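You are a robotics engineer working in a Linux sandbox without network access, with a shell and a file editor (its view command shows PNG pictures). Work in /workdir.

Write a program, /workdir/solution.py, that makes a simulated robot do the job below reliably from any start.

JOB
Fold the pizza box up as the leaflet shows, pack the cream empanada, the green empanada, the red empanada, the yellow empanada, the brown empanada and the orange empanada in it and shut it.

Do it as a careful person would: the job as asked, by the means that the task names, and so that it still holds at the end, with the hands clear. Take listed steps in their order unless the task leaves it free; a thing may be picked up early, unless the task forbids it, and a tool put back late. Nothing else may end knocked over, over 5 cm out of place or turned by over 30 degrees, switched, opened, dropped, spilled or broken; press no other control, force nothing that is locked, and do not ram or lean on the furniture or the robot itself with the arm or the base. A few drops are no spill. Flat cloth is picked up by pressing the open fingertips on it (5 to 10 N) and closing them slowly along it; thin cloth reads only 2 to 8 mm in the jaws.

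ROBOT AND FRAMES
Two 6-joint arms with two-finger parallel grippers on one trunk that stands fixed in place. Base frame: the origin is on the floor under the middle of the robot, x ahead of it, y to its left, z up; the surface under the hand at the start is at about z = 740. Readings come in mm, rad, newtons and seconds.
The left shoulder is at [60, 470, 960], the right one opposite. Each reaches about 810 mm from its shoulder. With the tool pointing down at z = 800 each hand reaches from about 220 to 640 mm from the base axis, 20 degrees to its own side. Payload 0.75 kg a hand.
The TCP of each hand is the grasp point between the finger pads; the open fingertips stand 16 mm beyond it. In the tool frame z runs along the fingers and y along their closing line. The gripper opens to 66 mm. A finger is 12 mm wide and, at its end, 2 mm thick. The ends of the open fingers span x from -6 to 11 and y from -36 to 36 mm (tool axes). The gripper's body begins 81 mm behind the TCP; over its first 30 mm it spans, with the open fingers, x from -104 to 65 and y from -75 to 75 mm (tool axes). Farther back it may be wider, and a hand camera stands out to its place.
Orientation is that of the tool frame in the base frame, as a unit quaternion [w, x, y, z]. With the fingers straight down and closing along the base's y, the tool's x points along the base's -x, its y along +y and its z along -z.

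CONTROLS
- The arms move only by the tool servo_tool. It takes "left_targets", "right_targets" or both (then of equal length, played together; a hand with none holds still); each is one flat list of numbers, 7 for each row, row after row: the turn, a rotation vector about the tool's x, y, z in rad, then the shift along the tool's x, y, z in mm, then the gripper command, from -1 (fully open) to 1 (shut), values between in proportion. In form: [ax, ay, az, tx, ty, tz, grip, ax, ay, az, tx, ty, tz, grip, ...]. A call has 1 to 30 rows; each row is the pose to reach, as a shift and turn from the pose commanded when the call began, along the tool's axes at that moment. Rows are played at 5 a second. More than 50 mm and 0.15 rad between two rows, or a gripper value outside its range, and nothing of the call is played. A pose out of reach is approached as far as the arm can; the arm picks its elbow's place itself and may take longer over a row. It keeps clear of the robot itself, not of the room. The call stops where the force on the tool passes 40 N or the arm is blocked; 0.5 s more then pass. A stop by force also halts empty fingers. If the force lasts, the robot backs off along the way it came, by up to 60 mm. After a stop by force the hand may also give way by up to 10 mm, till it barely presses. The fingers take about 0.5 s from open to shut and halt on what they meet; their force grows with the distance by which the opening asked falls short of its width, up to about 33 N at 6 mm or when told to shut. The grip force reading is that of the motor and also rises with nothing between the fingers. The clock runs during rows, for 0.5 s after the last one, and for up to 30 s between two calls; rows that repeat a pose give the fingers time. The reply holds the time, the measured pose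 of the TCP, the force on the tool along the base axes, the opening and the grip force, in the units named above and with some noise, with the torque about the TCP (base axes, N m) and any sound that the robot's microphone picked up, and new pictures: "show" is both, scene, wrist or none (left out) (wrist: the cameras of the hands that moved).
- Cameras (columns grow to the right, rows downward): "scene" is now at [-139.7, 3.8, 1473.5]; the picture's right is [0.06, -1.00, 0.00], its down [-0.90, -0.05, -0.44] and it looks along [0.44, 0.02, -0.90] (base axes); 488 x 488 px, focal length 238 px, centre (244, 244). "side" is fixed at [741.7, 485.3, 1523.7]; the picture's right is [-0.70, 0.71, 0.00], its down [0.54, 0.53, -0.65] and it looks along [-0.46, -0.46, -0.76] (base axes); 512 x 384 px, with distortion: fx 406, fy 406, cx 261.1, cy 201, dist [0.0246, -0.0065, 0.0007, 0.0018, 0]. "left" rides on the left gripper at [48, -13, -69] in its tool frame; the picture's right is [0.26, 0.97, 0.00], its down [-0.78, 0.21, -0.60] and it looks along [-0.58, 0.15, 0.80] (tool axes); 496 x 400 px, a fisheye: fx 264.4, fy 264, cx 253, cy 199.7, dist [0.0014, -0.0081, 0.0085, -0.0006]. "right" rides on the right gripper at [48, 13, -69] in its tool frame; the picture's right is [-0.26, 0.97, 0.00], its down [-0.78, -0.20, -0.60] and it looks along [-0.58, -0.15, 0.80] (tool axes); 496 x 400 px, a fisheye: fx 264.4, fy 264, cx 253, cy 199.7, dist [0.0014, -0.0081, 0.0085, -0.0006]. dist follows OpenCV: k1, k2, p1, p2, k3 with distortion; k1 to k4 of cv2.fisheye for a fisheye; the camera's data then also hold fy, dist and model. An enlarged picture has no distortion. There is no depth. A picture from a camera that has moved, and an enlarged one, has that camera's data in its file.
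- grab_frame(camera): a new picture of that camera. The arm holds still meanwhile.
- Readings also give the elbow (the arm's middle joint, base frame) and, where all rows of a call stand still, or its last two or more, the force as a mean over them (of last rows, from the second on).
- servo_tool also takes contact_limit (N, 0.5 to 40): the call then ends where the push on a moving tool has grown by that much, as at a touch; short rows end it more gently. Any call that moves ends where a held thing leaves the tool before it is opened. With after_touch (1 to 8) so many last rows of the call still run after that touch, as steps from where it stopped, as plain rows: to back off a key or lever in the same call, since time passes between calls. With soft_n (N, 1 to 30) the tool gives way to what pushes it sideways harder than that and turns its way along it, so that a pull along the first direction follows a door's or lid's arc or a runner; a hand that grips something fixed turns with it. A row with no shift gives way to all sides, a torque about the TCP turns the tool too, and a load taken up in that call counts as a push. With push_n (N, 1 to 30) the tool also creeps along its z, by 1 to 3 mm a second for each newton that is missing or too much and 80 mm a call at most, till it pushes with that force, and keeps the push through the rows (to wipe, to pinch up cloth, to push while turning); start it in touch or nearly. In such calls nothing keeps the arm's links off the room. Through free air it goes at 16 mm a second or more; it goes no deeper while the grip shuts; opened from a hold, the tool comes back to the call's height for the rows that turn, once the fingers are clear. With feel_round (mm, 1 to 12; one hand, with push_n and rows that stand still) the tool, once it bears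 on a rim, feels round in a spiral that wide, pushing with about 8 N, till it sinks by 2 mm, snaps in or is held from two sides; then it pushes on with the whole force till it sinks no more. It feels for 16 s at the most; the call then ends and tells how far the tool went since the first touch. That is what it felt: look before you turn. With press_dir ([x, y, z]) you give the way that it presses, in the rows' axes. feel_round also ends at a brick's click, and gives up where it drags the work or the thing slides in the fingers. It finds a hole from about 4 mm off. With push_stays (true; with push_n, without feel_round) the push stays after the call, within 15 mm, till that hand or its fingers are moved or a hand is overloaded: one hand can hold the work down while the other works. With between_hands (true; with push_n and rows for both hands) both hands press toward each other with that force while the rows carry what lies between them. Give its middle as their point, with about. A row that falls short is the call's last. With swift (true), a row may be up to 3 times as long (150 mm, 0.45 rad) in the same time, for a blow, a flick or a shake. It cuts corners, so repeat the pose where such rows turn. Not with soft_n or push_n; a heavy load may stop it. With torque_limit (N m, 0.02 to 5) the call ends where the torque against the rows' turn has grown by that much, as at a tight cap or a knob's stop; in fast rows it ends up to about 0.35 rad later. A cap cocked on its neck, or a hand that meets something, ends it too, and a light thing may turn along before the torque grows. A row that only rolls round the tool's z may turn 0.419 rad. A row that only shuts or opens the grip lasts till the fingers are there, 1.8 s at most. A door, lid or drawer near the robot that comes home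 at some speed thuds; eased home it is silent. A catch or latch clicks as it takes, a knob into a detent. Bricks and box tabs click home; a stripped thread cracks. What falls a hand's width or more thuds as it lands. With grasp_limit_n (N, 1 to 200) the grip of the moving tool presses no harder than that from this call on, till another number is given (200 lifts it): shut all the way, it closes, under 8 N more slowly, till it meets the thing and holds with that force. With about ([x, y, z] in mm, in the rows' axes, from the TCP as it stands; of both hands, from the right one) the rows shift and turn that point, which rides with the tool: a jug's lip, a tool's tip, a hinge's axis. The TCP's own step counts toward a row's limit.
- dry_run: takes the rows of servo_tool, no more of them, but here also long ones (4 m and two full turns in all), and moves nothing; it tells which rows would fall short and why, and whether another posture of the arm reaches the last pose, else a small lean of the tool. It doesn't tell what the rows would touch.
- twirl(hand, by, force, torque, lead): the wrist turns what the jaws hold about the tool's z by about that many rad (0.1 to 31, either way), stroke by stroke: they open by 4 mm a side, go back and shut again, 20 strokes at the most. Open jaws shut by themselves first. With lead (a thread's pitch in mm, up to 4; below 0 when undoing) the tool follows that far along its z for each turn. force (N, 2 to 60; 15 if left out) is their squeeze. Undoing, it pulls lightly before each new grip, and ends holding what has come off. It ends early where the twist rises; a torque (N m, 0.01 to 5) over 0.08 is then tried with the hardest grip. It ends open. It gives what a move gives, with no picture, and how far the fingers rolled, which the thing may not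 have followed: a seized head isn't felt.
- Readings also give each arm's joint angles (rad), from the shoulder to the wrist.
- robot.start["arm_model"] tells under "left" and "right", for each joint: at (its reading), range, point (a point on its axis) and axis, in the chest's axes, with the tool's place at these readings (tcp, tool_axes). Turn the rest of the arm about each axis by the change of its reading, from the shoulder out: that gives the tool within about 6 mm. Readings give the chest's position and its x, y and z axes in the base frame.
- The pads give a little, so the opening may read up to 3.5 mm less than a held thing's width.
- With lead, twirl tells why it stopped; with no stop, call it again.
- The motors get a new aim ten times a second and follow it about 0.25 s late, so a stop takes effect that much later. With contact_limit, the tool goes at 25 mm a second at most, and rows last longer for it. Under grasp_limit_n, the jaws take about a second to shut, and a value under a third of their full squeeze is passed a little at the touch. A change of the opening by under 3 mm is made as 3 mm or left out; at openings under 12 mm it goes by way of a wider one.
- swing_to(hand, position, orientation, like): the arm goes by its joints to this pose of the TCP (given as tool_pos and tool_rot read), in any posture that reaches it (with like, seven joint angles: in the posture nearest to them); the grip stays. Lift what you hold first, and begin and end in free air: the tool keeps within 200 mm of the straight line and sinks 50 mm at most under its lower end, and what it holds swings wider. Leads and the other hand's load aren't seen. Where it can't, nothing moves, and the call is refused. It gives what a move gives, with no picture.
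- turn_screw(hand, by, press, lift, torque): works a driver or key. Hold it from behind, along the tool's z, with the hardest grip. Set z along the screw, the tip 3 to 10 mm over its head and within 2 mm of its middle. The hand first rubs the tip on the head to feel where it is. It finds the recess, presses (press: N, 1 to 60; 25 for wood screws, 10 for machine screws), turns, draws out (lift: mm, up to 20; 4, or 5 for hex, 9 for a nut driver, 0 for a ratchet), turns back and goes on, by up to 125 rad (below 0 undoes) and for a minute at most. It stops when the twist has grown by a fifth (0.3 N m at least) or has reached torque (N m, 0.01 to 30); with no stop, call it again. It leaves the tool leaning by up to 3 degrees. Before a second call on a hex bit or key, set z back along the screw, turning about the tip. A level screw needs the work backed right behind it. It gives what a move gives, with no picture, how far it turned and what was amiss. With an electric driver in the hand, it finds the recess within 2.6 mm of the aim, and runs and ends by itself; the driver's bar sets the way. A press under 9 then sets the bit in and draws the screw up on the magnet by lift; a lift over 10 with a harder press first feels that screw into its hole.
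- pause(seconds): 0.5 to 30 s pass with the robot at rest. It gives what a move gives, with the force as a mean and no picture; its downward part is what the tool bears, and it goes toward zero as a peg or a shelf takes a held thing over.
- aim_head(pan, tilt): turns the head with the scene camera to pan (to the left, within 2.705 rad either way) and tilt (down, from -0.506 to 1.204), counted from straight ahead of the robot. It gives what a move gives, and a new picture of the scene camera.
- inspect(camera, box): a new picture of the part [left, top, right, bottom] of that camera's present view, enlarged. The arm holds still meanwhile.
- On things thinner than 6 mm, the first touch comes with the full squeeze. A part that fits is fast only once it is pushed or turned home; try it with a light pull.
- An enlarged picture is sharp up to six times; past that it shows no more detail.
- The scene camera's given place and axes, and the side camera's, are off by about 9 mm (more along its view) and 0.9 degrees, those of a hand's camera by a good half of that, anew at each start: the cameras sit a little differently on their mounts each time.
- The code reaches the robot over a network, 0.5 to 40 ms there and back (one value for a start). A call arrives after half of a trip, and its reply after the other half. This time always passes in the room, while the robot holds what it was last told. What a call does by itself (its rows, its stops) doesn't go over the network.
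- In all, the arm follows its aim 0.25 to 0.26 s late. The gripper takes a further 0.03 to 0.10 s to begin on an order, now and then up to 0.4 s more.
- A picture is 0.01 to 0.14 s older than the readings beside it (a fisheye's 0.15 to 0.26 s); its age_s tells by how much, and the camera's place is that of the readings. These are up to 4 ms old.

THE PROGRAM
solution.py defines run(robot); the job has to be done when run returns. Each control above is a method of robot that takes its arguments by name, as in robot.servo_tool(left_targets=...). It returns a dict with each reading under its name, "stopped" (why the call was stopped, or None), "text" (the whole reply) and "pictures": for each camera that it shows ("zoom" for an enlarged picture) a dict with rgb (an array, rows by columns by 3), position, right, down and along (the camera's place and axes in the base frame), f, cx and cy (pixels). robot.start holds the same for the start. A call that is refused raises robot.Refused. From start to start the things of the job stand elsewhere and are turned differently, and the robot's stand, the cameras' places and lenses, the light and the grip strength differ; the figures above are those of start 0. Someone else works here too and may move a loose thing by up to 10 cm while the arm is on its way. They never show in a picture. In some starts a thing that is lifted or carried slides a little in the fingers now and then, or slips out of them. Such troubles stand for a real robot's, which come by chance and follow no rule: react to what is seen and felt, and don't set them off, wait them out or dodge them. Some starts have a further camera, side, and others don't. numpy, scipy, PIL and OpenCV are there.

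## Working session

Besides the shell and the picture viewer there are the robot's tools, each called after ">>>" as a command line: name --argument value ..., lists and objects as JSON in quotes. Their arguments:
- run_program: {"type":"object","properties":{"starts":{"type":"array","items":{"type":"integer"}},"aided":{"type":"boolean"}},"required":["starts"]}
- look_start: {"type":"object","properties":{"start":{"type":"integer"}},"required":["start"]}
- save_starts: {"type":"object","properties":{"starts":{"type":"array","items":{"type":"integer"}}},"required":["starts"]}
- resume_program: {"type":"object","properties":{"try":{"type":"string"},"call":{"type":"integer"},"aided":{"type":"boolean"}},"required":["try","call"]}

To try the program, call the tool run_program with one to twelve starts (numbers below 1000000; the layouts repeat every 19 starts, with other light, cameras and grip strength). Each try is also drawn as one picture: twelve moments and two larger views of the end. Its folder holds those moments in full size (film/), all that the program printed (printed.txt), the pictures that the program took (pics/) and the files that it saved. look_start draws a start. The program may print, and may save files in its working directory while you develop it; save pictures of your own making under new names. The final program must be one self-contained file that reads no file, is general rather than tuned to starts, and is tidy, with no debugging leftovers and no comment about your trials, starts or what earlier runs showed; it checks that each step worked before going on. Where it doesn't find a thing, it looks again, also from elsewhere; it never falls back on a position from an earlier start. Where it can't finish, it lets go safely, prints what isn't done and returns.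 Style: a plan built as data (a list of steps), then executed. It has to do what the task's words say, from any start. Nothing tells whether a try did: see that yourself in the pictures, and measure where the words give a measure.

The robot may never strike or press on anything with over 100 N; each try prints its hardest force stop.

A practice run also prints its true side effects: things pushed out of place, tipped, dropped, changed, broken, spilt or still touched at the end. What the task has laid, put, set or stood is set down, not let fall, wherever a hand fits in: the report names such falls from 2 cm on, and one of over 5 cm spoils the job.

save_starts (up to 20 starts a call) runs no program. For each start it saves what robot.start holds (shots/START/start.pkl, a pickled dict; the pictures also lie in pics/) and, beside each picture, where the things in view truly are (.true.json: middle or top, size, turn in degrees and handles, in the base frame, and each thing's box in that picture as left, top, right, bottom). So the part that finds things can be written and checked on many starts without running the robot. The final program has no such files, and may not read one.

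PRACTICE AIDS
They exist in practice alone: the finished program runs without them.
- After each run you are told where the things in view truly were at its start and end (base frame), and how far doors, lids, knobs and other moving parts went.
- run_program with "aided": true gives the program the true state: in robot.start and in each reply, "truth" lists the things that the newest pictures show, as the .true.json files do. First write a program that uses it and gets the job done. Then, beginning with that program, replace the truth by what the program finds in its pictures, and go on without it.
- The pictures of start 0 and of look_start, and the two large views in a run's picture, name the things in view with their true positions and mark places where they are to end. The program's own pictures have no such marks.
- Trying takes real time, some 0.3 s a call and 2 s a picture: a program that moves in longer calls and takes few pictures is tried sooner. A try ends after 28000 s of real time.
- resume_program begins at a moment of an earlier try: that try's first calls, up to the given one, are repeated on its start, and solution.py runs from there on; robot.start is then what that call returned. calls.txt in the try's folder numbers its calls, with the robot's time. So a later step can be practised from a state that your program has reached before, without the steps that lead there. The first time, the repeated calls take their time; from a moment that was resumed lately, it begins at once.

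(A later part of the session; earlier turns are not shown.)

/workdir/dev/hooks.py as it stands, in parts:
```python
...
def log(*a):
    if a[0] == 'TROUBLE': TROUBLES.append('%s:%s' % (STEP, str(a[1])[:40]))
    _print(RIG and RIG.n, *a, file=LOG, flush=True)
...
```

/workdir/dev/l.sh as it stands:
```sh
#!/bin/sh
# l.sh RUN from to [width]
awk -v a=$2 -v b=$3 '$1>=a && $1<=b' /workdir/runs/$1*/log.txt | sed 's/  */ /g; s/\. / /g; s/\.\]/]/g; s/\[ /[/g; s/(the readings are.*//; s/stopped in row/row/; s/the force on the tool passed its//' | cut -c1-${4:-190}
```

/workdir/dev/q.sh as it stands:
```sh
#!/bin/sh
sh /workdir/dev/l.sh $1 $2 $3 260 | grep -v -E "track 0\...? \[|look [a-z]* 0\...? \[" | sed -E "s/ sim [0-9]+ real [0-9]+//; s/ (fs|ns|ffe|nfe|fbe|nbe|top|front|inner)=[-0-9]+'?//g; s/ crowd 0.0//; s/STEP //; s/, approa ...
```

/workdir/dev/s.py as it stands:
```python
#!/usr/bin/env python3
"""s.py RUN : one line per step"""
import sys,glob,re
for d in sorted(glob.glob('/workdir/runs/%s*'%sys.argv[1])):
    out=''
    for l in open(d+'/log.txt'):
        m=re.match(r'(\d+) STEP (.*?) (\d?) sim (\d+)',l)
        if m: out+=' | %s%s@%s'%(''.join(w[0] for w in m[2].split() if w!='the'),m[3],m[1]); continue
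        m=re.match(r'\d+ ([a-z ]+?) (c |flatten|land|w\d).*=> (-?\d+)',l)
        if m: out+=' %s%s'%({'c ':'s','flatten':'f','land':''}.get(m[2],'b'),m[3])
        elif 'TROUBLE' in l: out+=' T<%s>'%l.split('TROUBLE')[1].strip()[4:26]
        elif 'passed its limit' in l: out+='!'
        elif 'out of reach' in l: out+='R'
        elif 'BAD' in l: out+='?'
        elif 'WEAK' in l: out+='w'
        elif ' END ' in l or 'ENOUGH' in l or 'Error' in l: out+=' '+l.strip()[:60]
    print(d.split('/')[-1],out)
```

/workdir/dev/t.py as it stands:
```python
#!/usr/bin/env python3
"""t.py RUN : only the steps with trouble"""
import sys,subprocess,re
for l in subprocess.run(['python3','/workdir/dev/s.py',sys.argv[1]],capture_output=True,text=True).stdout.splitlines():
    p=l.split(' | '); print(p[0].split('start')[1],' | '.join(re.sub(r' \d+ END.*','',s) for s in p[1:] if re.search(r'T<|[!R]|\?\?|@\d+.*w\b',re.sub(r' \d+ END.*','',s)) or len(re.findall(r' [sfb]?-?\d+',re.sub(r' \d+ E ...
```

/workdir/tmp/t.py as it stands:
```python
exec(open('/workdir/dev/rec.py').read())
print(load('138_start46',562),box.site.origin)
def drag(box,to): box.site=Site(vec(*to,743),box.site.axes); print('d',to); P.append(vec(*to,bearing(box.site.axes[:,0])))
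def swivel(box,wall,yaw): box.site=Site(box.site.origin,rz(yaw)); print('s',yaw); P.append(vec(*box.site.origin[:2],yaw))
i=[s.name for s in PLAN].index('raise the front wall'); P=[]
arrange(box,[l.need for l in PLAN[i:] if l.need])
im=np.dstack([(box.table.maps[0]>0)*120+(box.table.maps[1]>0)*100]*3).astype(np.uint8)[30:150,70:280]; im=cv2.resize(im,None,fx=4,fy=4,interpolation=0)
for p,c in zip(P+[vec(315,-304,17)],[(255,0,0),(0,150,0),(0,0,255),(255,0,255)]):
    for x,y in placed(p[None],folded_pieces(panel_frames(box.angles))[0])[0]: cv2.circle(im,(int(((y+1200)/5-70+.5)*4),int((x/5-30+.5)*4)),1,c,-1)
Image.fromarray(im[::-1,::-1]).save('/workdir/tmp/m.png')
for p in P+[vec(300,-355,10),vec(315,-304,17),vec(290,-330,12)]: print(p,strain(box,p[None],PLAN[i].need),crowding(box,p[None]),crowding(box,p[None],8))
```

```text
truly, at the end (base frame, mm): pizza box middle [368.0, -47.0, 741.0], turned -172.0 degrees; empanada middle [427.0, -93.0, 753.0], turned -82.0 degrees; pizza box inside top [369.0, -49.0, 743.0], turned -172.0 degrees; empanada middle [326.0, -102.0, 753.0], turned 97.0 degrees; empanada middle [377.0, -97.0, 753.0], turned 98.0 degrees; empanada middle [414.0, 0.0, 753.0], turned 98.0 degrees; empanada middle [364.0, -3.0, 753.0], turned 99.0 degrees; empanada middle [316.0, -16.0, 753.0], turned 110.0 degrees; baking sheet middle [588.0, 239.0, 744.0], turned -162.0 degrees; pizza box wall top middle [354.0, 56.0, 790.0], turned to 79.3 degrees (shut 90.0, open 0.0); pizza box front wall middle [354.0, 59.0, 766.0], turned to 89.5 degrees (shut 90.0, open 0.0); pizza box inner wall middle [355.0, 52.0, 767.0], turned to 99.7 degrees (shut 90.0, open 0.0); pizza box left front ear middle [426.0, 65.0, 766.0], turned to 89.6 degrees (shut 90.0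, open 0.0); pizza box lid flap middle [355.0, 47.0, 763.0], turned to 85.4 degrees (shut 90.0, open 0.0)
truly, parts that move: pizza box right front ear turns from 90 (shut) to 0 (open) degrees: -0 at the start, -20.2 to 149.4 on the way, 89.6 at the end; pizza box right side turns from 90 (shut) to 0 (open) degrees: -0 at the start, -0.1 to 144.6 on the way, 89.6 at the end; pizza box front wall turns from 90 (shut) to 0 (open) degrees: -0 at the start, -1.4 to 91.3 on the way, 89.5 at the end; pizza box wall top turns from 90 (shut) to 0 (open) degrees: 0 at the start, -0.1 to 81.1 on the way, 79.3 at the end; pizza box inner wall turns from 90 (shut) to 0 (open) degrees: 0 at the start, 0 to 137.2 on the way, 99.7 at the end; pizza box right back ear turns from 90 (shut) to 0 (open) degrees: -0 at the start, -19.1 to 172 on the way, 89.4 at the end; pizza box left front ear turns from 90 (shut) to 0 (open) degrees: -0 at the start, -27.2 to 133 on the way, 89.6 at the end; pizza box right lid wing turns from 90 (shut) to 0 (open) degrees: 0 at the start, 0 to 157.5 on the way, 91.6 at the end
0 troubles

start 137: the program ran to its end; ended at 1562 s after 1071 calls; force stops 1, the hardest at 40 N; side effects: none; picture: runs/160_start137/film.png
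truly, at the start (base frame, mm): pizza box middle [359.0, -200.0, 741.0], turned 179.0 degrees; empanada middle [427.0, 194.0, 754.0], turned -91.0 degrees; pizza box inside top [359.0, -201.0, 743.0], turned 179.0 degrees; empanada middle [436.0, 292.0, 754.0], turned -101.0 degrees; empanada middle [505.0, 187.0, 754.0], turned -98.0 degrees; empanada middle [514.0, 285.0, 754.0], turned -88.0 degrees; empanada middle [582.0, 179.0, 754.0], turned -90.0 degrees; empanada middle [592.0, 278.0, 754.0], turned -99.0 degrees; pizza box front wall middle [360.0, -69.0, 741.0], turned to -0.0 degrees (shut 90.0, open 0.0); pizza box wall top middle [360.0, -42.0, 741.0], turned to 0.0 degrees (shut 90.0, open 0.0); pizza box inner wall middle [360.0, -15.0, 741.0], turned to 0.0 degrees (shut 90.0, open 0.0); pizza box right front ear middle [234.0, -66.0, 741.0], turned to -0.0 degrees (shut 90.0, open 0.0); pizza box left front ear middle [485.0, -69.0, 741.0], turned to -0.0 degrees (shut 90.0, open 0.0); pizza box right side middle [233.0, -199.0, 741.0], turned to 0.0 degrees (shut 90.0, open 0.0); baking sheet middle [508.0, 236.0, 744.0], turned -95.0 degrees; pizza box left side middle [484.0, -201.0, 741.0], turned to 0.0 degrees (shut 90.0, open 0.0)
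truly, at the end (base frame, mm): pizza box middle [352.0, -48.0, 741.0], turned 178.0 degrees; empanada middle [406.0, -97.0, 753.0], turned -91.0 degrees; pizza box inside top [352.0, -50.0, 743.0], turned 178.0 degrees; empanada middle [301.0, -93.0, 753.0], turned -94.0 degrees; empanada middle [351.0, -97.0, 753.0], turned 86.0 degrees; empanada middle [406.0, -6.0, 753.0], turned -93.0 degrees; empanada middle [353.0, -4.0, 753.0], turned -90.0 degrees; empanada middle [305.0, 1.0, 753.0], turned -87.0 degrees; baking sheet middle [507.0, 236.0, 744.0], turned -96.0 degrees; pizza box wall top middle [356.0, 55.0, 790.0], turned to 81.8 degrees (shut 90.0, open 0.0); pizza box front wall middle [357.0, 59.0, 766.0], turned to 89.5 degrees (shut 90.0, open 0.0); pizza box right front ear middle [284.0, 58.0, 765.0], turned to 89.6 degrees (shut 90.0, open 0.0); pizza box inner wall middle [356.0, 52.0, 767.0], turned to 97.3 degrees (shut 90.0, open 0.0); pizza box lid flap middle [356.0, 47.0, 763.0], turned to 85.4 degrees (shut 90.0, open 0.0); pizza box left front ear middle [428.0, 52.0, 765.0], turned to 89.6 degrees (shut 90.0, open 0.0)
truly, parts that move: pizza box front wall turns from 90 (shut) to 0 (open) degrees: -0 at the start, -6.5 to 91 on the way, 89.5 at the end; pizza box wall top turns from 90 (shut) to 0 (open) degrees: 0 at the start, -0.1 to 83.7 on the way, 81.8 at the end; pizza box inner wall turns from 90 (shut) to 0 (open) degrees: 0 at the start, 0 to 129.1 on the way, 97.3 at the end; pizza box right front ear turns from 90 (shut) to 0 (open) degrees: -0 at the start, -48.8 to 146.6 on the way, 89.6 at the end; pizza box left front ear turns from 90 (shut) to 0 (open) degrees: -0 at the start, -39 to 138 on the way, 89.6 at the end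; pizza box right side turns from 90 (shut) to 0 (open) degrees: 0 at the start, -0.1 to 153.8 on the way, 90.2 at the end; pizza box left side turns from 90 (shut) to 0 (open) degrees: 0 at the start, -0.1 to 151.2 on the way, 90.4 at the end; pizza box back wall turns from 90 (shut) to 0 (open) degrees: -0 at the start, -1.9 to 90.6 on the way, 87.5 at the end
1 troubles

start 139: the program ran to its end; ended at 1655 s after 1137 calls; force stops 0; side effects: none; picture: runs/160_start139/film.png
truly, at the start (base frame, mm): pizza box middle [322.0, -353.0, 741.0], turned -152.0 degrees; empanada middle [517.0, 99.0, 754.0], turned 46.0 degrees; pizza box inside top [322.0, -355.0, 743.0], turned -152.0 degrees; empanada middle [444.0, 34.0, 754.0], turned 36.0 degrees; empanada middle [466.0, 158.0, 754.0], turned 39.0 degrees; empanada middle [392.0, 92.0, 754.0], turned 49.0 degrees; empanada middle [414.0, 216.0, 754.0], turned 47.0 degrees; empanada middle [340.0, 150.0, 754.0], turned 38.0 degrees; pizza box left side middle [432.0, -294.0, 741.0], turned to 0.0 degrees (shut 90.0, open 0.0); pizza box left front ear middle [369.0, -177.0, 741.0], turned to -0.0 degrees (shut 90.0, open 0.0); pizza box front wall middle [260.0, -238.0, 741.0], turned to -0.0 degrees (shut 90.0, open 0.0); pizza box left back ear middle [494.0, -409.0, 741.0], turned to 0.0 degrees (shut 90.0, open 0.0); pizza box wall top middle [247.0, -214.0, 741.0], turned to 0.0 degrees (shut 90.0, open 0.0); pizza box leaflet middle [690.0, -284.0, 873.0], turned -81.0 degrees; pizza box inner wall middle [234.0, -190.0, 741.0], turned to 0.0 degrees (shut 90.0, open 0.0); pizza box back wall middle [384.0, -469.0, 741.0], turned to -0.0 degrees (shut 90.0, open 0.0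)
truly, at the end (base frame, mm): pizza box middle [323.0, -153.0, 741.0], turned -173.0 degrees; empanada middle [377.0, -190.0, 753.0], turned -80.0 degrees; pizza box inside top [324.0, -155.0, 743.0], turned -173.0 degrees; empanada middle [279.0, -206.0, 753.0], turned 94.0 degrees; empanada middle [328.0, -197.0, 753.0], turned 95.0 degrees; empanada middle [374.0, -104.0, 753.0], turned 97.0 degrees; empanada middle [323.0, -112.0, 753.0], turned 95.0 degrees; empanada middle [270.0, -117.0, 753.0], turned 96.0 degrees; right succulent trough middle [485.0, 535.0, 798.0], turned -90.0 degrees; baking sheet middle [430.0, 135.0, 744.0], turned 39.0 degrees
truly, parts that move: pizza box left side turns from 90 (shut) to 0 (open) degrees: 0 at the start, -0.1 to 149.6 on the way, 89.6 at the end; pizza box left front ear turns from 90 (shut) to 0 (open) degrees: -0 at the start, -33.3 to 135 on the way, 89.6 at the end; pizza box front wall turns from 90 (shut) to 0 (open) degrees: -0 at the start, -2.6 to 90.6 on the way, 89.5 at the end; pizza box left back ear turns from 90 (shut) to 0 (open) degrees: 0 at the start, -34.3 to 172 on the way, 89.4 at the end; pizza box wall top turns from 90 (shut) to 0 (open) degrees: 0 at the start, -0.2 to 84.8 on the way, 82.8 at the end; pizza box inner wall turns from 90 (shut) to 0 (open) degrees: 0 at the start, 0 to 129.1 on the way, 96.3 at the end; pizza box back wall turns from 90 (shut) to 0 (open) degrees: -0 at the start, -5.5 to 90.6 on the way, 87.5 at the end; pizza box right lid wing turns from 90 (shut) to 0 (open) degrees: 0 at the start, 0 to 159.2 on the way, 92.2 at the end
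0 troubles

start 142: the program ran to its end; ended at 1600 s after 1096 calls; force stops 1, the hardest at 63 N; side effects: none; picture: runs/160_start142/film.png
truly, at the start (base frame, mm): pizza box middle [360.0, -299.0, 741.0], turned -151.0 degrees; empanada middle [499.0, 275.0, 754.0], turned 100.0 degrees; pizza box inside top [361.0, -300.0, 743.0], turned -151.0 degrees; empanada middle [509.0, 177.0, 754.0], turned 90.0 degrees; empanada middle [421.0, 267.0, 754.0], turned 93.0 degrees; empanada middle [431.0, 168.0, 754.0], turned 103.0 degrees; empanada middle [344.0, 259.0, 754.0], turned 101.0 degrees; empanada middle [354.0, 160.0, 754.0], turned 92.0 degrees; pizza box left front ear middle [405.0, -122.0, 741.0], turned to -0.0 degrees (shut 90.0, open 0.0); pizza box front wall middle [296.0, -185.0, 741.0], turned to -0.0 degrees (shut 90.0, open 0.0); pizza box wall top middle [283.0, -161.0, 741.0], turned to 0.0 degrees (shut 90.0, open 0.0); pizza box inner wall middle [269.0, -137.0, 741.0], turned to 0.0 degrees (shut 90.0, open 0.0); pizza box left side middle [470.0, -237.0, 741.0], turned to 0.0 degrees (shut 90.0, open 0.0); pizza box right front ear middle [186.0, -245.0, 741.0], turned to -0.0 degrees (shut 90.0, open 0.0); pizza box left back ear middle [533.0, -351.0, 741.0], turned to 0.0 degrees (shut 90.0, open 0.0); pizza box right side middle [251.0, -360.0, 741.0], turned to 0.0 degrees (shut 90.0, open 0.0)
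truly, at the end (base frame, mm): pizza box middle [366.0, -42.0, 741.0], turned -174.0 degrees; empanada middle [424.0, -90.0, 753.0], turned 96.0 degrees; pizza box inside top [366.0, -43.0, 743.0], turned -174.0 degrees; empanada middle [321.0, -93.0, 753.0], turned 98.0 degrees; empanada middle [370.0, -93.0, 753.0], turned -87.0 degrees; empanada middle [412.0, 9.0, 753.0], turned 97.0 degrees; empanada middle [361.0, 1.0, 753.0], turned 95.0 degrees; empanada middle [313.0, -6.0, 753.0], turned 96.0 degrees; baking sheet middle [429.0, 217.0, 744.0], turned 96.0 degrees; right succulent trough middle [535.0, 635.0, 798.0], turned -90.0 degrees; pizza box wall top middle [356.0, 61.0, 790.0], turned to 82.2 degrees (shut 90.0, open 0.0); pizza box front wall middle [355.0, 65.0, 766.0], turned to 89.5 degrees (shut 90.0, open 0.0); pizza box inner wall middle [356.0, 57.0, 767.0], turned to 96.8 degrees (shut 90.0, open 0.0); pizza box left front ear middle [428.0, 69.0, 766.0], turned to 89.6 degrees (shut 90.0, open 0.0); pizza box right front ear middle [284.0, 54.0, 766.0], turned to 89.6 degrees (shut 90.0, open 0.0); pizza box lid flap middle [356.0, 53.0, 763.0], turned to 85.4 degrees (shut 90.0, open 0.0)
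truly, parts that move: pizza box left front ear turns from 90 (shut) to 0 (open) degrees: -0 at the start, -47.4 to 133.2 on the way, 89.6 at the end; pizza box front wall turns from 90 (shut) to 0 (open) degrees: -0 at the start, -5.6 to 90.6 on the way, 89.5 at the end; pizza box wall top turns from 90 (shut) to 0 (open) degrees: 0 at the start, -0.3 to 84.4 on the way, 82.2 at the end; pizza box inner wall turns from 90 (shut) to 0 (open) degrees: 0 at the start, 0 to 136 on the way, 96.8 at the end; pizza box left side turns from 90 (shut) to 0 (open) degrees: 0 at the start, 0 to 151.8 on the way, 89.6 at the end; pizza box right front ear turns from 90 (shut) to 0 (open) degrees: -0 at the start, -72.4 to 148.2 on the way, 89.6 at the end; pizza box left back ear turns from 90 (shut) to 0 (open) degrees: 0 at the start, -47.4 to 172 on the way, 89.4 at the end; pizza box right side turns from 90 (shut) to 0 (open) degrees: 0 at the start, -0.1 to 160.7 on the way, 89.6 at the end
1 troubles

start 143: the program ran to its end; ended at 1754 s after 1187 calls; force stops 1, the hardest at 40 N; side effects: none; picture: runs/160_start143/film.png
truly, at the start (base frame, mm): pizza box middle [332.0, -224.0, 741.0], turned 157.0 degrees; empanada middle [414.0, 202.0, 754.0], turned -164.0 degrees; pizza box inside top [331.0, -225.0, 743.0], turned 157.0 degrees; empanada middle [510.0, 223.0, 754.0], turned -174.0 degrees; empanada middle [430.0, 126.0, 754.0], turned -171.0 degrees; empanada middle [527.0, 146.0, 754.0], turned -161.0 degrees; empanada middle [446.0, 50.0, 754.0], turned -163.0 degrees; empanada middle [542.0, 70.0, 754.0], turned -172.0 degrees; pizza box front wall middle [384.0, -104.0, 741.0], turned to -0.0 degrees (shut 90.0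, open 0.0); pizza box right side middle [217.0, -174.0, 741.0], turned to 0.0 degrees (shut 90.0, open 0.0); pizza box wall top middle [395.0, -78.0, 741.0], turned to 0.0 degrees (shut 90.0, open 0.0); pizza box right front ear middle [269.0, -52.0, 741.0], turned to -0.0 degrees (shut 90.0, open 0.0); baking sheet middle [478.0, 138.0, 744.0], turned -168.0 degrees; pizza box inner wall middle [405.0, -54.0, 741.0], turned to 0.0 degrees (shut 90.0, open 0.0); pizza box left side middle [447.0, -274.0, 741.0], turned to 0.0 degrees (shut 90.0, open 0.0); pizza box left front ear middle [500.0, -152.0, 741.0], turned to -0.0 degrees (shut 90.0, open 0.0)
truly, at the end (base frame, mm): pizza box middle [333.0, -130.0, 741.0], turned -174.0 degrees; empanada middle [391.0, -178.0, 753.0], turned 99.0 degrees; pizza box inside top [334.0, -132.0, 743.0], turned -174.0 degrees; empanada middle [291.0, -189.0, 753.0], turned 96.0 degrees; empanada middle [339.0, -180.0, 753.0], turned -83.0 degrees; empanada middle [382.0, -83.0, 753.0], turned 94.0 degrees; empanada middle [329.0, -84.0, 753.0], turned -82.0 degrees; empanada middle [278.0, -95.0, 753.0], turned 99.0 degrees; right succulent trough middle [485.0, 635.0, 798.0], turned -90.0 degrees; baking sheet middle [475.0, 141.0, 744.0], turned -169.0 degrees
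truly, parts that move: pizza box front wall turns from 90 (shut) to 0 (open) degrees: -0 at the start, -3.2 to 92.2 on the way, 89.5 at the end; pizza box right side turns from 90 (shut) to 0 (open) degrees: 0 at the start, -0.1 to 148.7 on the way, 89.5 at the end; pizza box wall top turns from 90 (shut) to 0 (open) degrees: 0 at the start, -0.2 to 84.1 on the way, 82.6 at the end; pizza box right front ear turns from 90 (shut) to 0 (open) degrees: -0 at the start, -30.1 to 144.8 on the way, 89.6 at the end; pizza box inner wall turns from 90 (shut) to 0 (open) degrees: 0 at the start, 0 to 136.6 on the way, 97.2 at the end; pizza box left side turns from 90 (shut) to 0 (open) degrees: 0 at the start, 0 to 154.8 on the way, 89.9 at the end; pizza box left front ear turns from 90 (shut) to 0 (open) degrees: -0 at the start, -51.6 to 133.6 on the way, 89.6 at the end; pizza box back wall turns from 90 (shut) to 0 (open) degrees: -0 at the start, -6.5 to 90.5 on the way, 87.5 at the end
0 troubles

start 146: the program ran to its end; ended at 1475 s after 977 calls; force stops 0; side effects: none; picture: runs/160_start146/film.png
truly, at the start (base frame, mm): pizza box middle [342.0, -364.0, 741.0], turned 163.0 degrees; empanada middle [469.0, 148.0, 754.0], turned 176.0 degrees; pizza box inside top [342.0, -365.0, 743.0], turned 163.0 degrees; empanada middle [566.0, 135.0, 754.0], turned 166.0 degrees; empanada middle [458.0, 71.0, 754.0], turned 169.0 degrees; empanada middle [556.0, 57.0, 754.0], turned 179.0 degrees; empanada middle [447.0, -6.0, 754.0], turned 177.0 degrees; empanada middle [545.0, -20.0, 754.0], turned 168.0 degrees; pizza box wall top middle [388.0, -212.0, 741.0], turned to 0.0 degrees (shut 90.0, open 0.0); pizza box inner wall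 middle [395.0, -186.0, 741.0], turned to 0.0 degrees (shut 90.0, open 0.0); pizza box front wall middle [380.0, -238.0, 741.0], turned to -0.0 degrees (shut 90.0, open 0.0); pizza box right front ear middle [260.0, -201.0, 741.0], turned to -0.0 degrees (shut 90.0, open 0.0); pizza box left front ear middle [500.0, -273.0, 741.0], turned to -0.0 degrees (shut 90.0, open 0.0); pizza box right side middle [222.0, -327.0, 741.0], turned to 0.0 degrees (shut 90.0, open 0.0); baking sheet middle [507.0, 66.0, 744.0], turned 172.0 degrees; pizza box left side middle [462.0, -400.0, 741.0], turned to 0.0 degrees (shut 90.0, open 0.0)
truly, at the end (base frame, mm): pizza box middle [353.0, -343.0, 741.0], turned -168.0 degrees; empanada middle [482.0, 158.0, 754.0], turned 173.0 degrees; pizza box inside top [354.0, -344.0, 743.0], turned -168.0 degrees; empanada middle [578.0, 139.0, 754.0], turned 163.0 degrees; empanada middle [466.0, 82.0, 754.0], turned 166.0 degrees; empanada middle [563.0, 62.0, 754.0], turned 176.0 degrees; empanada middle [451.0, 5.0, 754.0], turned 174.0 degrees; empanada middle [548.0, -14.0, 754.0], turned 165.0 degrees; pizza box right lid wing middle [291.0, -616.0, 779.0], turned to 0.0 degrees (shut 90.0, open 0.0); pizza box lid flap middle [427.0, -700.0, 817.0], turned to 17.5 degrees (shut 90.0, open 0.0); pizza box lid middle [404.0, -589.0, 778.0], turned to 5.1 degrees (shut 90.0, open 0.0); pizza box left lid wing middle [495.0, -568.0, 797.0], turned to 102.9 degrees (shut 90.0, open 0.0); right succulent trough middle [485.0, 535.0, 798.0], turned -90.0 degrees; pizza box right back ear middle [300.0, -458.0, 766.0], turned to 92.1 degrees (shut 90.0, open 0.0); pizza box back wall middle [380.0, -470.0, 746.0], turned to 10.9 degrees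 (shut 90.0, open 0.0); pizza box left back ear middle [447.0, -431.0, 765.0], turned to 84.3 degrees (shut 90.0, open 0.0)
truly, parts that move: pizza box wall top turns from 90 (shut) to 0 (open) degrees: 0 at the start, -0.3 to 81.7 on the way, 80 at the end; pizza box inner wall turns from 90 (shut) to 0 (open) degrees: 0 at the start, -0.1 to 133.4 on the way, 99 at the end; pizza box front wall turns from 90 (shut) to 0 (open) degrees: -0 at the start, -7 to 92.5 on the way, 89.5 at the end; pizza box right front ear turns from 90 (shut) to 0 (open) degrees: -0 at the start, -69.2 to 147.3 on the way, 89.6 at the end; pizza box left front ear turns from 90 (shut) to 0 (open) degrees: -0 at the start, -24.6 to 137.4 on the way, 89.6 at the end; pizza box right side turns from 90 (shut) to 0 (open) degrees: 0 at the start, -0.1 to 159.8 on the way, 88.7 at the end; pizza box left side turns from 90 (shut) to 0 (open) degrees: 0 at the start, -0.1 to 145.2 on the way, 91.3 at the end; pizza box lid turns from 90 (shut) to 0 (open) degrees: 0 at the start, -3.3 to 39.4 on the way, 5.1 at the end
Stopped, because the fingers have missed the near wing. Not done: bend the near wing up; f
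4 troubles

start 147: the program ran to its end; ended at 1738 s after 1205 calls; force stops 1, the hardest at 40 N; side effects: none; picture: runs/160_start147/film.png
truly, at the start (base frame, mm): pizza box middle [379.0, -256.0, 742.0], turned 167.0 degrees; empanada middle [325.0, 106.0, 756.0], turned -159.0 degrees; pizza box inside top [379.0, -258.0, 743.0], turned 167.0 degrees; empanada middle [419.0, 134.0, 755.0], turned -169.0 degrees; empanada middle [347.0, 31.0, 757.0], turned -166.0 degrees; empanada middle [442.0, 59.0, 756.0], turned -156.0 degrees; empanada middle [369.0, -44.0, 757.0], turned -158.0 degrees; empanada middle [464.0, -16.0, 757.0], turned -167.0 degrees; baking sheet middle [394.0, 46.0, 746.0], turned -163.0 degrees; pizza box right side middle [257.0, -227.0, 742.0], turned to 0.0 degrees (shut 90.0, open 0.0); pizza box front wall middle [409.0, -129.0, 742.0], turned to 0.0 degrees (shut 90.0, open 0.0); pizza box wall top middle [416.0, -102.0, 742.0], turned to -0.0 degrees (shut 90.0, open 0.0); pizza box right front ear middle [288.0, -99.0, 742.0], turned to -0.0 degrees (shut 90.0, open 0.0); pizza box back wall middle [349.0, -384.0, 742.0], turned to 0.0 degrees (shut 90.0, open 0.0); pizza box left side middle [502.0, -285.0, 742.0], turned to -0.0 degrees (shut 90.0, open 0.0); pizza box inner wall middle [422.0, -76.0, 742.0], turned to -0.0 degrees (shut 90.0, open 0.0)
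truly, at the end (base frame, mm): pizza box middle [337.0, -225.0, 741.0], turned -176.0 degrees; empanada middle [388.0, -272.0, 753.0], turned -85.0 degrees; pizza box inside top [337.0, -227.0, 743.0], turned -176.0 degrees; empanada middle [287.0, -282.0, 753.0], turned -105.0 degrees; empanada middle [336.0, -273.0, 753.0], turned 97.0 degrees; empanada middle [382.0, -178.0, 753.0], turned -82.0 degrees; empanada middle [331.0, -184.0, 753.0], turned 94.0 degrees; empanada middle [281.0, -186.0, 753.0], turned -84.0 degrees; right succulent trough middle [585.0, 535.0, 798.0], turned -90.0 degrees; pizza box right back ear middle [270.0, -334.0, 766.0], turned to 89.5 degrees (shut 90.0, open 0.0); pizza box back wall middle [345.0, -332.0, 766.0], turned to 87.5 degrees (shut 90.0, open 0.0); pizza box left back ear middle [419.0, -323.0, 766.0], turned to 89.4 degrees (shut 90.0, open 0.0)
truly, parts that move: pizza box right side turns from 90 (shut) to 0 (open) degrees: 0 at the start, -0.1 to 149.6 on the way, 89.6 at the end; pizza box front wall turns from 90 (shut) to 0 (open) degrees: 0 at the start, -5.8 to 90.6 on the way, 89.4 at the end; pizza box wall top turns from 90 (shut) to 0 (open) degrees: -0 at the start, -0.1 to 84.2 on the way, 83.6 at the end; pizza box right front ear turns from 90 (shut) to 0 (open) degrees: -0 at the start, -33.3 to 146.1 on the way, 89.6 at the end; pizza box back wall turns from 90 (shut) to 0 (open) degrees: 0 at the start, -7.2 to 90.6 on the way, 87.5 at the end; pizza box left side turns from 90 (shut) to 0 (open) degrees: -0 at the start, -0 to 146.9 on the way, 89.6 at the end; pizza box inner wall turns from 90 (shut) to 0 (open) degrees: -0 at the start, -0 to 131.9 on the way, 95.5 at the end; pizza box right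 back ear turns from 90 (shut) to 0 (open) degrees: 0 at the start, -33.6 to 172 on the way, 89.5 at the end
1 troubles

start 148: the program ran to its end; ended at 1556 s after 1043 calls; force stops 0; side effects: none; picture: runs/160_start148/film.png
truly, at the start (base frame, mm): pizza box middle [461.0, -187.0, 741.0], turned 173.0 degrees; empanada middle [414.0, 131.0, 754.0], turned -107.0 degrees; pizza box inside top [461.0, -189.0, 743.0], turned 173.0 degrees; empanada middle [449.0, 224.0, 754.0], turned -117.0 degrees; empanada middle [487.0, 104.0, 754.0], turned -114.0 degrees; empanada middle [522.0, 196.0, 754.0], turned -104.0 degrees; empanada middle [560.0, 76.0, 754.0], turned -106.0 degrees; empanada middle [595.0, 169.0, 754.0], turned -115.0 degrees; baking sheet middle [503.0, 151.0, 744.0], turned -111.0 degrees; pizza box right front ear middle [352.0, -41.0, 741.0], turned to -0.0 degrees (shut 90.0, open 0.0); pizza box right side middle [337.0, -173.0, 741.0], turned to 0.0 degrees (shut 90.0, open 0.0); pizza box front wall middle [476.0, -57.0, 741.0], turned to -0.0 degrees (shut 90.0, open 0.0); pizza box wall top middle [479.0, -30.0, 741.0], turned to 0.0 degrees (shut 90.0, open 0.0); pizza box inner wall middle [482.0, -3.0, 741.0], turned to 0.0 degrees (shut 90.0, open 0.0); pizza box right back ear middle [322.0, -302.0, 741.0], turned to 0.0 degrees (shut 90.0, open 0.0); pizza box back wall middle [447.0, -317.0, 741.0], turned to -0.0 degrees (shut 90.0, open 0.0)
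truly, at the end (base frame, mm): pizza box middle [338.0, -76.0, 741.0], turned -177.0 degrees; empanada middle [394.0, -127.0, 753.0], turned 92.0 degrees; pizza box inside top [338.0, -78.0, 743.0], turned -177.0 degrees; empanada middle [290.0, -131.0, 753.0], turned -87.0 degrees; empanada middle [343.0, -122.0, 753.0], turned -90.0 degrees; empanada middle [394.0, -29.0, 753.0], turned 93.0 degrees; empanada middle [340.0, -32.0, 753.0], turned -99.0 degrees; empanada middle [286.0, -38.0, 753.0], turned -108.0 degrees; baking sheet middle [505.0, 154.0, 744.0], turned -109.0 degrees; right succulent trough middle [585.0, 635.0, 798.0], turned -90.0 degrees; pizza box wall top middle [333.0, 27.0, 790.0], turned to 79.4 degrees (shut 90.0, open 0.0)
truly, parts that move: pizza box right front ear turns from 90 (shut) to 0 (open) degrees: -0 at the start, -45.2 to 138.8 on the way, 89.6 at the end; pizza box right side turns from 90 (shut) to 0 (open) degrees: 0 at the start, -0.1 to 152.7 on the way, 89.6 at the end; pizza box front wall turns from 90 (shut) to 0 (open) degrees: -0 at the start, -7.9 to 90.6 on the way, 89.5 at the end; pizza box wall top turns from 90 (shut) to 0 (open) degrees: 0 at the start, 0 to 80 on the way, 79.4 at the end; pizza box inner wall turns from 90 (shut) to 0 (open) degrees: 0 at the start, 0 to 133.2 on the way, 99.9 at the end; pizza box right back ear turns from 90 (shut) to 0 (open) degrees: 0 at the start, -45.6 to 172 on the way, 89.4 at the end; pizza box back wall turns from 90 (shut) to 0 (open) degrees: -0 at the start, -6.1 to 90.6 on the way, 87.5 at the end; pizza box lid flap turns from 90 (shut) to 0 (open) degrees: 0 at the start, 0 to 106.6 on the way, 85 at the end
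0 troubles

start 150: the program ran to its end; ended at 1623 s after 1126 calls; force stops 0; side effects: none; picture: runs/160_start150/film.png
truly, at the start (base frame, mm): pizza box middle [407.0, -245.0, 741.0], turned 175.0 degrees; empanada middle [455.0, 90.0, 754.0], turned -120.0 degrees; pizza box inside top [407.0, -247.0, 743.0], turned 175.0 degrees; empanada middle [510.0, 172.0, 754.0], turned -130.0 degrees; empanada middle [520.0, 47.0, 754.0], turned -127.0 degrees; empanada middle [575.0, 129.0, 754.0], turned -117.0 degrees; empanada middle [584.0, 3.0, 754.0], turned -119.0 degrees; empanada middle [639.0, 85.0, 754.0], turned -128.0 degrees; pizza box right side middle [282.0, -234.0, 741.0], turned to 0.0 degrees (shut 90.0, open 0.0); pizza box front wall middle [419.0, -115.0, 741.0], turned to -0.0 degrees (shut 90.0, open 0.0); pizza box right front ear middle [294.0, -102.0, 741.0], turned to -0.0 degrees (shut 90.0, open 0.0); pizza box wall top middle [421.0, -88.0, 741.0], turned to 0.0 degrees (shut 90.0, open 0.0); pizza box back wall middle [395.0, -376.0, 741.0], turned to -0.0 degrees (shut 90.0, open 0.0); pizza box inner wall middle [423.0, -61.0, 741.0], turned to 0.0 degrees (shut 90.0, open 0.0); pizza box right back ear middle [270.0, -364.0, 741.0], turned to 0.0 degrees (shut 90.0, open 0.0); pizza box left side middle [532.0, -257.0, 741.0], turned to 0.0 degrees (shut 90.0, open 0.0)
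truly, at the end (base frame, mm): pizza box middle [326.0, -84.0, 741.0], turned -177.0 degrees; empanada middle [380.0, -122.0, 753.0], turned -82.0 degrees; pizza box inside top [326.0, -86.0, 743.0], turned -177.0 degrees; empanada middle [281.0, -133.0, 753.0], turned -89.0 degrees; empanada middle [328.0, -131.0, 753.0], turned -80.0 degrees; empanada middle [380.0, -38.0, 753.0], turned -105.0 degrees; empanada middle [327.0, -36.0, 753.0], turned -84.0 degrees; empanada middle [276.0, -41.0, 753.0], turned 107.0 degrees; right succulent trough middle [635.0, 535.0, 798.0], turned -90.0 degrees; pizza box wall top middle [321.0, 19.0, 790.0], turned to 81.6 degrees (shut 90.0, open 0.0)
truly, parts that move: pizza box right side turns from 90 (shut) to 0 (open) degrees: 0 at the start, -0.1 to 150.6 on the way, 89.6 at the end; pizza box front wall turns from 90 (shut) to 0 (open) degrees: -0 at the start, -8.9 to 90.6 on the way, 89.5 at the end; pizza box right front ear turns from 90 (shut) to 0 (open) degrees: -0 at the start, -43.8 to 146.2 on the way, 89.6 at the end; pizza box wall top turns from 90 (shut) to 0 (open) degrees: 0 at the start, -0.1 to 83.8 on the way, 81.6 at the end; pizza box back wall turns from 90 (shut) to 0 (open) degrees: -0 at the start, -8.2 to 90.6 on the way, 87.5 at the end; pizza box inner wall turns from 90 (shut) to 0 (open) degrees: 0 at the start, 0 to 132.9 on the way, 97.5 at the end; pizza box right back ear turns from 90 (shut) to 0 (open) degrees: 0 at the start, -43.8 to 172 on the way, 89.4 at the end; pizza box left side turns from 90 (shut) to 0 (open) degrees: 0 at the start, -0.1 to 145.4 on the way, 89.6 at the end
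Stopped, because the sheet is not to be seen. Not done: slide the sheet back.
5 troubles
```

```bash
cd /workdir; python3 dev/t.py 160; cat > dev/e.sh <<'E'
for d in /workdir/runs/$1_*; do echo -n "${d##*start} "; grep -h END $d/log.txt | sed -E "s/ (front|inner|ffe|nfe|fs|ns)=[0-9]+'?//g; s/real [0-9]+//"; done
E
sh dev/e.sh 160
```

```text
133  rns@257 s27! f70 f87 | pce@843 T<cream empanada has sli>
134  rfs@90 s26 s34 f68 f89 | sns@205 T<ound no way there; not> | sl@971????
135  rfs@92 s29 f67!! f92 | rns@255 s32 f50 f58 f66 f86 | tnbei@691ww T<box is not where it wa> | tnbei1@711w | ffwi@812 f86! f103
136  rns@230 s26 s46 f75 f78RR | sl@1000???
137  rns@213 s33 f68 f74! f89 | pce@819R T<cream empanada has sli>R | sl@1007??
139  rns@242 s32 f61 f82 f90 | sl@1077???
142  fb@2ww | rns@230 s33 f63 f80! f80 f92 | fiwu@467 s23 s27 f55 f82 | pbe@961 T<brown empanada is not > | sl@1036??
143  lfbe@19ww s17 | sns@235! s25 | rns@264 s28 f60 f72 f87
146  rns@290 s32 f65 f80 f90 | rfwo@595??? | bnwu@888 T<fingers have missed th> | bnwu1@923 T<fingers have missed th> | bnwu2@935 T<fingers have missed th> | bnwu3@947 T<fingers have missed th>
147  rns@271 s32 f58! f87 | rfw@558 T<front wall does not st> | sl@1141??
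148  rfs@88 s27 s34 f67 f85 | rns@244 s30 f66 f79 f89
150  rns@259 s26 s44 f68 f88 | pre@897 T<red empanada has slipp> | sl@1041?? | ssb@1100 T<sheet is not to be see> | ssb1@1105 T<sheet is not to be see> | ssb2@1107 T<sheet is not to be see> | ssb3@1109 T<sheet is not to be see>
133 1087 END sim 1629  [331 -66 6 t0] fw=94 nw=89 flap=85' top=84 back=88 lid=94 fbe=89 nbe=90
134 1039 END sim 1532  [355 -63 4 t0] fw=93 nw=88 flap=85' top=81 back=88 lid=94 fbe=89 nbe=89
135 1225 END sim 1810  [347 -144 6 t0] fw=102 nw=102 flap=85' top=85' back=88 lid=94 fbe=89 nbe=89
136 1066 END sim 1542  [368 -47 8 t0] fw=93 nw=92 flap=85 top=79 back=88 lid=94 fbe=89 nbe=89
137 1071 END sim 1562  [352 -48 -2 t0] fw=94 nw=88 flap=85 top=82 back=88 lid=94 fbe=89 nbe=89
139 1137 END sim 1655  [323 -153 7 t0] fw=90 nw=92 flap=85' top=83' back=88 lid=94 fbe=89 nbe=90
142 1096 END sim 1600  [366 -42 6 t0] fw=91 nw=90 flap=85 top=82 back=88 lid=94 fbe=89 nbe=89
143 1187 END sim 1754  [333 -130 6 t0] fw=92 nw=94 flap=84' top=83' back=88 lid=94 fbe=89 nbe=90
146 977 END sim 1475  [353 -343 12 t0] fw=103 flap=18 top=80' back=11 lid=5 fbe=84 nbe=92
147 1205 END sim 1738  [337 -225 4 t0] fw=93 nw=95 flap=85' top=84' back=88 lid=94 fbe=89 nbe=90
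148 1043 END sim 1556  [338 -76 3 t0] fw=94 nw=92 flap=85' top=79 back=88 lid=94 fbe=89 nbe=89
150 1126 END sim 1623  [326 -84 3 t0] fw=92' nw=92' flap=85' top=82 back=88' lid=94' fbe=89' nbe=89'
```

```bash
cd /workdir && sh dev/q.sh 160_start146 760 937 150 | grep -v "measure back [0-9/]*$"; echo; sh dev/q.sh 160_start150 1098 1106; for r in 133:843:872 137:819:852 150:897:930; do IFS=: read a b c <<< "$r"; sh dev/q.sh 160_start$a $b $c 120 | head -9; done; grep -h "6[0-9] N" runs/160_start142/log.txt | cut -c1-100; grep -h "refused" runs/160_start134/log.txt; python3 dev/m.py 160_start146 3 480 915-935
```

```text
782 raise the back wall [369 -207 1] back=12 lid=-3
782 arranged [366 -210.2 1.1] strain 0.0
803 measure back 13/17 lid 20/14 flap 28/18 BAD
803 bend the far wing up [369 -207 2] flap=18 back=17 lid=14
815 arranged [335.5 -215.1 0.8] strain 0.0
831 measure fw 43/44 back 15/17
831 far wing w8.0 g12 to 112 w7.5 g11 F[4 -1 -1] => 43 [357 -199 -6] fw=44 flap=18 back=17 lid=14
831 fold the far wing in [357 -199 -6] fw=44 flap=18 back=17 lid=14
845 arranged [357.1 -358.4 -6.4] strain 0.0 crowd 2.5
868 measure fw 82/84
868 far wing flatten to 156 d28 w12/13 g0 F 11,14 9,16 5,25 6,24 7,25 => 82 [361 -355 -7] fw=84 flap=18 back=13 lid=6
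888 measure fw 102/103
888 far wing flatten to 155 d47 w20/22 g0 F 10,14 7,21 9,20 11,17 9,19 => 102 [361 -357 -5] fw=103 flap=18 back=12 lid=4
888 bend the near wing up [361 -357 -5] fw=103 flap=18 back=12 lid=4
913 arranged [343.4 -366 11.9] strain 0.0
922 TROUBLE the fingers have missed the near wing
923 bend the near wing up 1 [346 -362 12] fw=103 flap=18 back=12 lid=5
927 measure nw 4/0
927 arranged [343.4 -365.8 12 ] strain 0.0
931 measure nw 6/0 back 7/12
934 TROUBLE the fingers have missed the near wing
935 bend the near wing up 2 [351 -347 12] fw=103 flap=18 back=11 lid=5

1098 > leave l [-28 79 175] w0 g23 F[3 -3 -1] [326 -84 3] back=88 lid=94' flap=85 fw=93' nw=92' 
1099 measure back 88/88 lid 93/? flap 67/85 BAD
1100 slide the sheet back [326 -84 3] fw=93 nw=92 flap=85 back=88 lid=94
1105 TROUBLE the sheet is not to be seen
1105 slide the sheet back 1 [326 -84 3] fw=92 nw=92 flap=85 back=88 lid=94
1106 measure back 92/? lid 90/? flap 64/?
843 pack the cream empanada [337 -49 5] fw=95 nw=90 flap=59 back=16 lid=-2
846 find cream 24 0.77 [310 321 750] 190 true-[6 8 4] yaw 189 tilt 0
852 near cream left 0.79 [306 329 750] 190 true-[10 0 4] yaw 189 tilt 0 lean 30 [51 -49 0]
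858 grasp [304.2 325.8 755.8] w31.3 g3.8
859 ! row 3 (left hand): the held thing left the tool
859 TROUBLE the cream empanada has slipped
860 pack the cream empanada 1 [337 -49 5] fw=95 nw=90 flap=59 back=16 lid=-2
865 find cream 24 0.78 [314 316.6 750 ] 190 true-[7 7.4 4 ] yaw 191 tilt 0
871 near cream left 0.78 [312 324.6 750 ] 195 true-[9 -0.6 4 ] yaw 191 tilt 0 lean 30 [51 -49 0]
819 pack the cream empanada [365 -32 -2] fw=95 nw=88 flap=61 back=12 lid=-3
822 find cream 24 0.80 [428 186 750] 265 true-[-1 8 4] yaw 269 tilt 0
828 near cream left 0.52 [422 198 750] 270 true-[5 -4 4] yaw 269 tilt 0 lean 30 [51 -49 0]
831 near cream left 0.47 [424 194 750] 270 true-[3 0 4] yaw 269 tilt 0 lean 30 [51 -49 0]
837 grasp [424.4 192.8 748 ] w33.8 g4.1
839 ! left hand out of reach: row 10 (row 10: joint 6 at its end ; short by 10.0 mm and 0.105 rad)
839 TROUBLE the cream empanada has slipped
840 ! left hand out of reach: row 7 (row 7: joint 6 at its end ; short by 13.0 mm and 0.017 rad)
840 pack the cream empanada 1 [365 -32 -2] fw=95 nw=88 flap=61 back=12 lid=-3
897 pack the red empanada [340 -75 2] fw=93 nw=93 flap=57 back=17 lid=-3
898 find red 24 0.79 [516 45 750] 230 true-[4 2 4] yaw 233 tilt 0
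904 near red right 0.74 [518 45 750] 230 true-[2 2 4] yaw 233 tilt 0 lean 42 [0 -49 0]
909 grasp [513.2 36.4 752.2] w0.0 g0.0
909 TROUBLE the red empanada has slipped
910 pack the red empanada 1 [330 -85 3] fw=93 nw=93 flap=57 back=17 lid=-3
915 find red 24 0.63 [540.8 55.7 750 ] 215 true-[10.2 5.3 4 ] yaw 235 tilt 0
921 near red right 0.72 [550.8 59.7 750 ] 230 true-[0.2 1.3 4 ] yaw 235 tilt 0 lean 42 [0 -49 0]
927 grasp [549.2 55.7 747.3] w35.0 g4.9
300    ! stopped in row 2 (right hand): the force on the tool passed its limit at 63 N (the readings
206    ! refused swing_to it found no way there; nothing moved
/workdir/runs/160_start146 5
```

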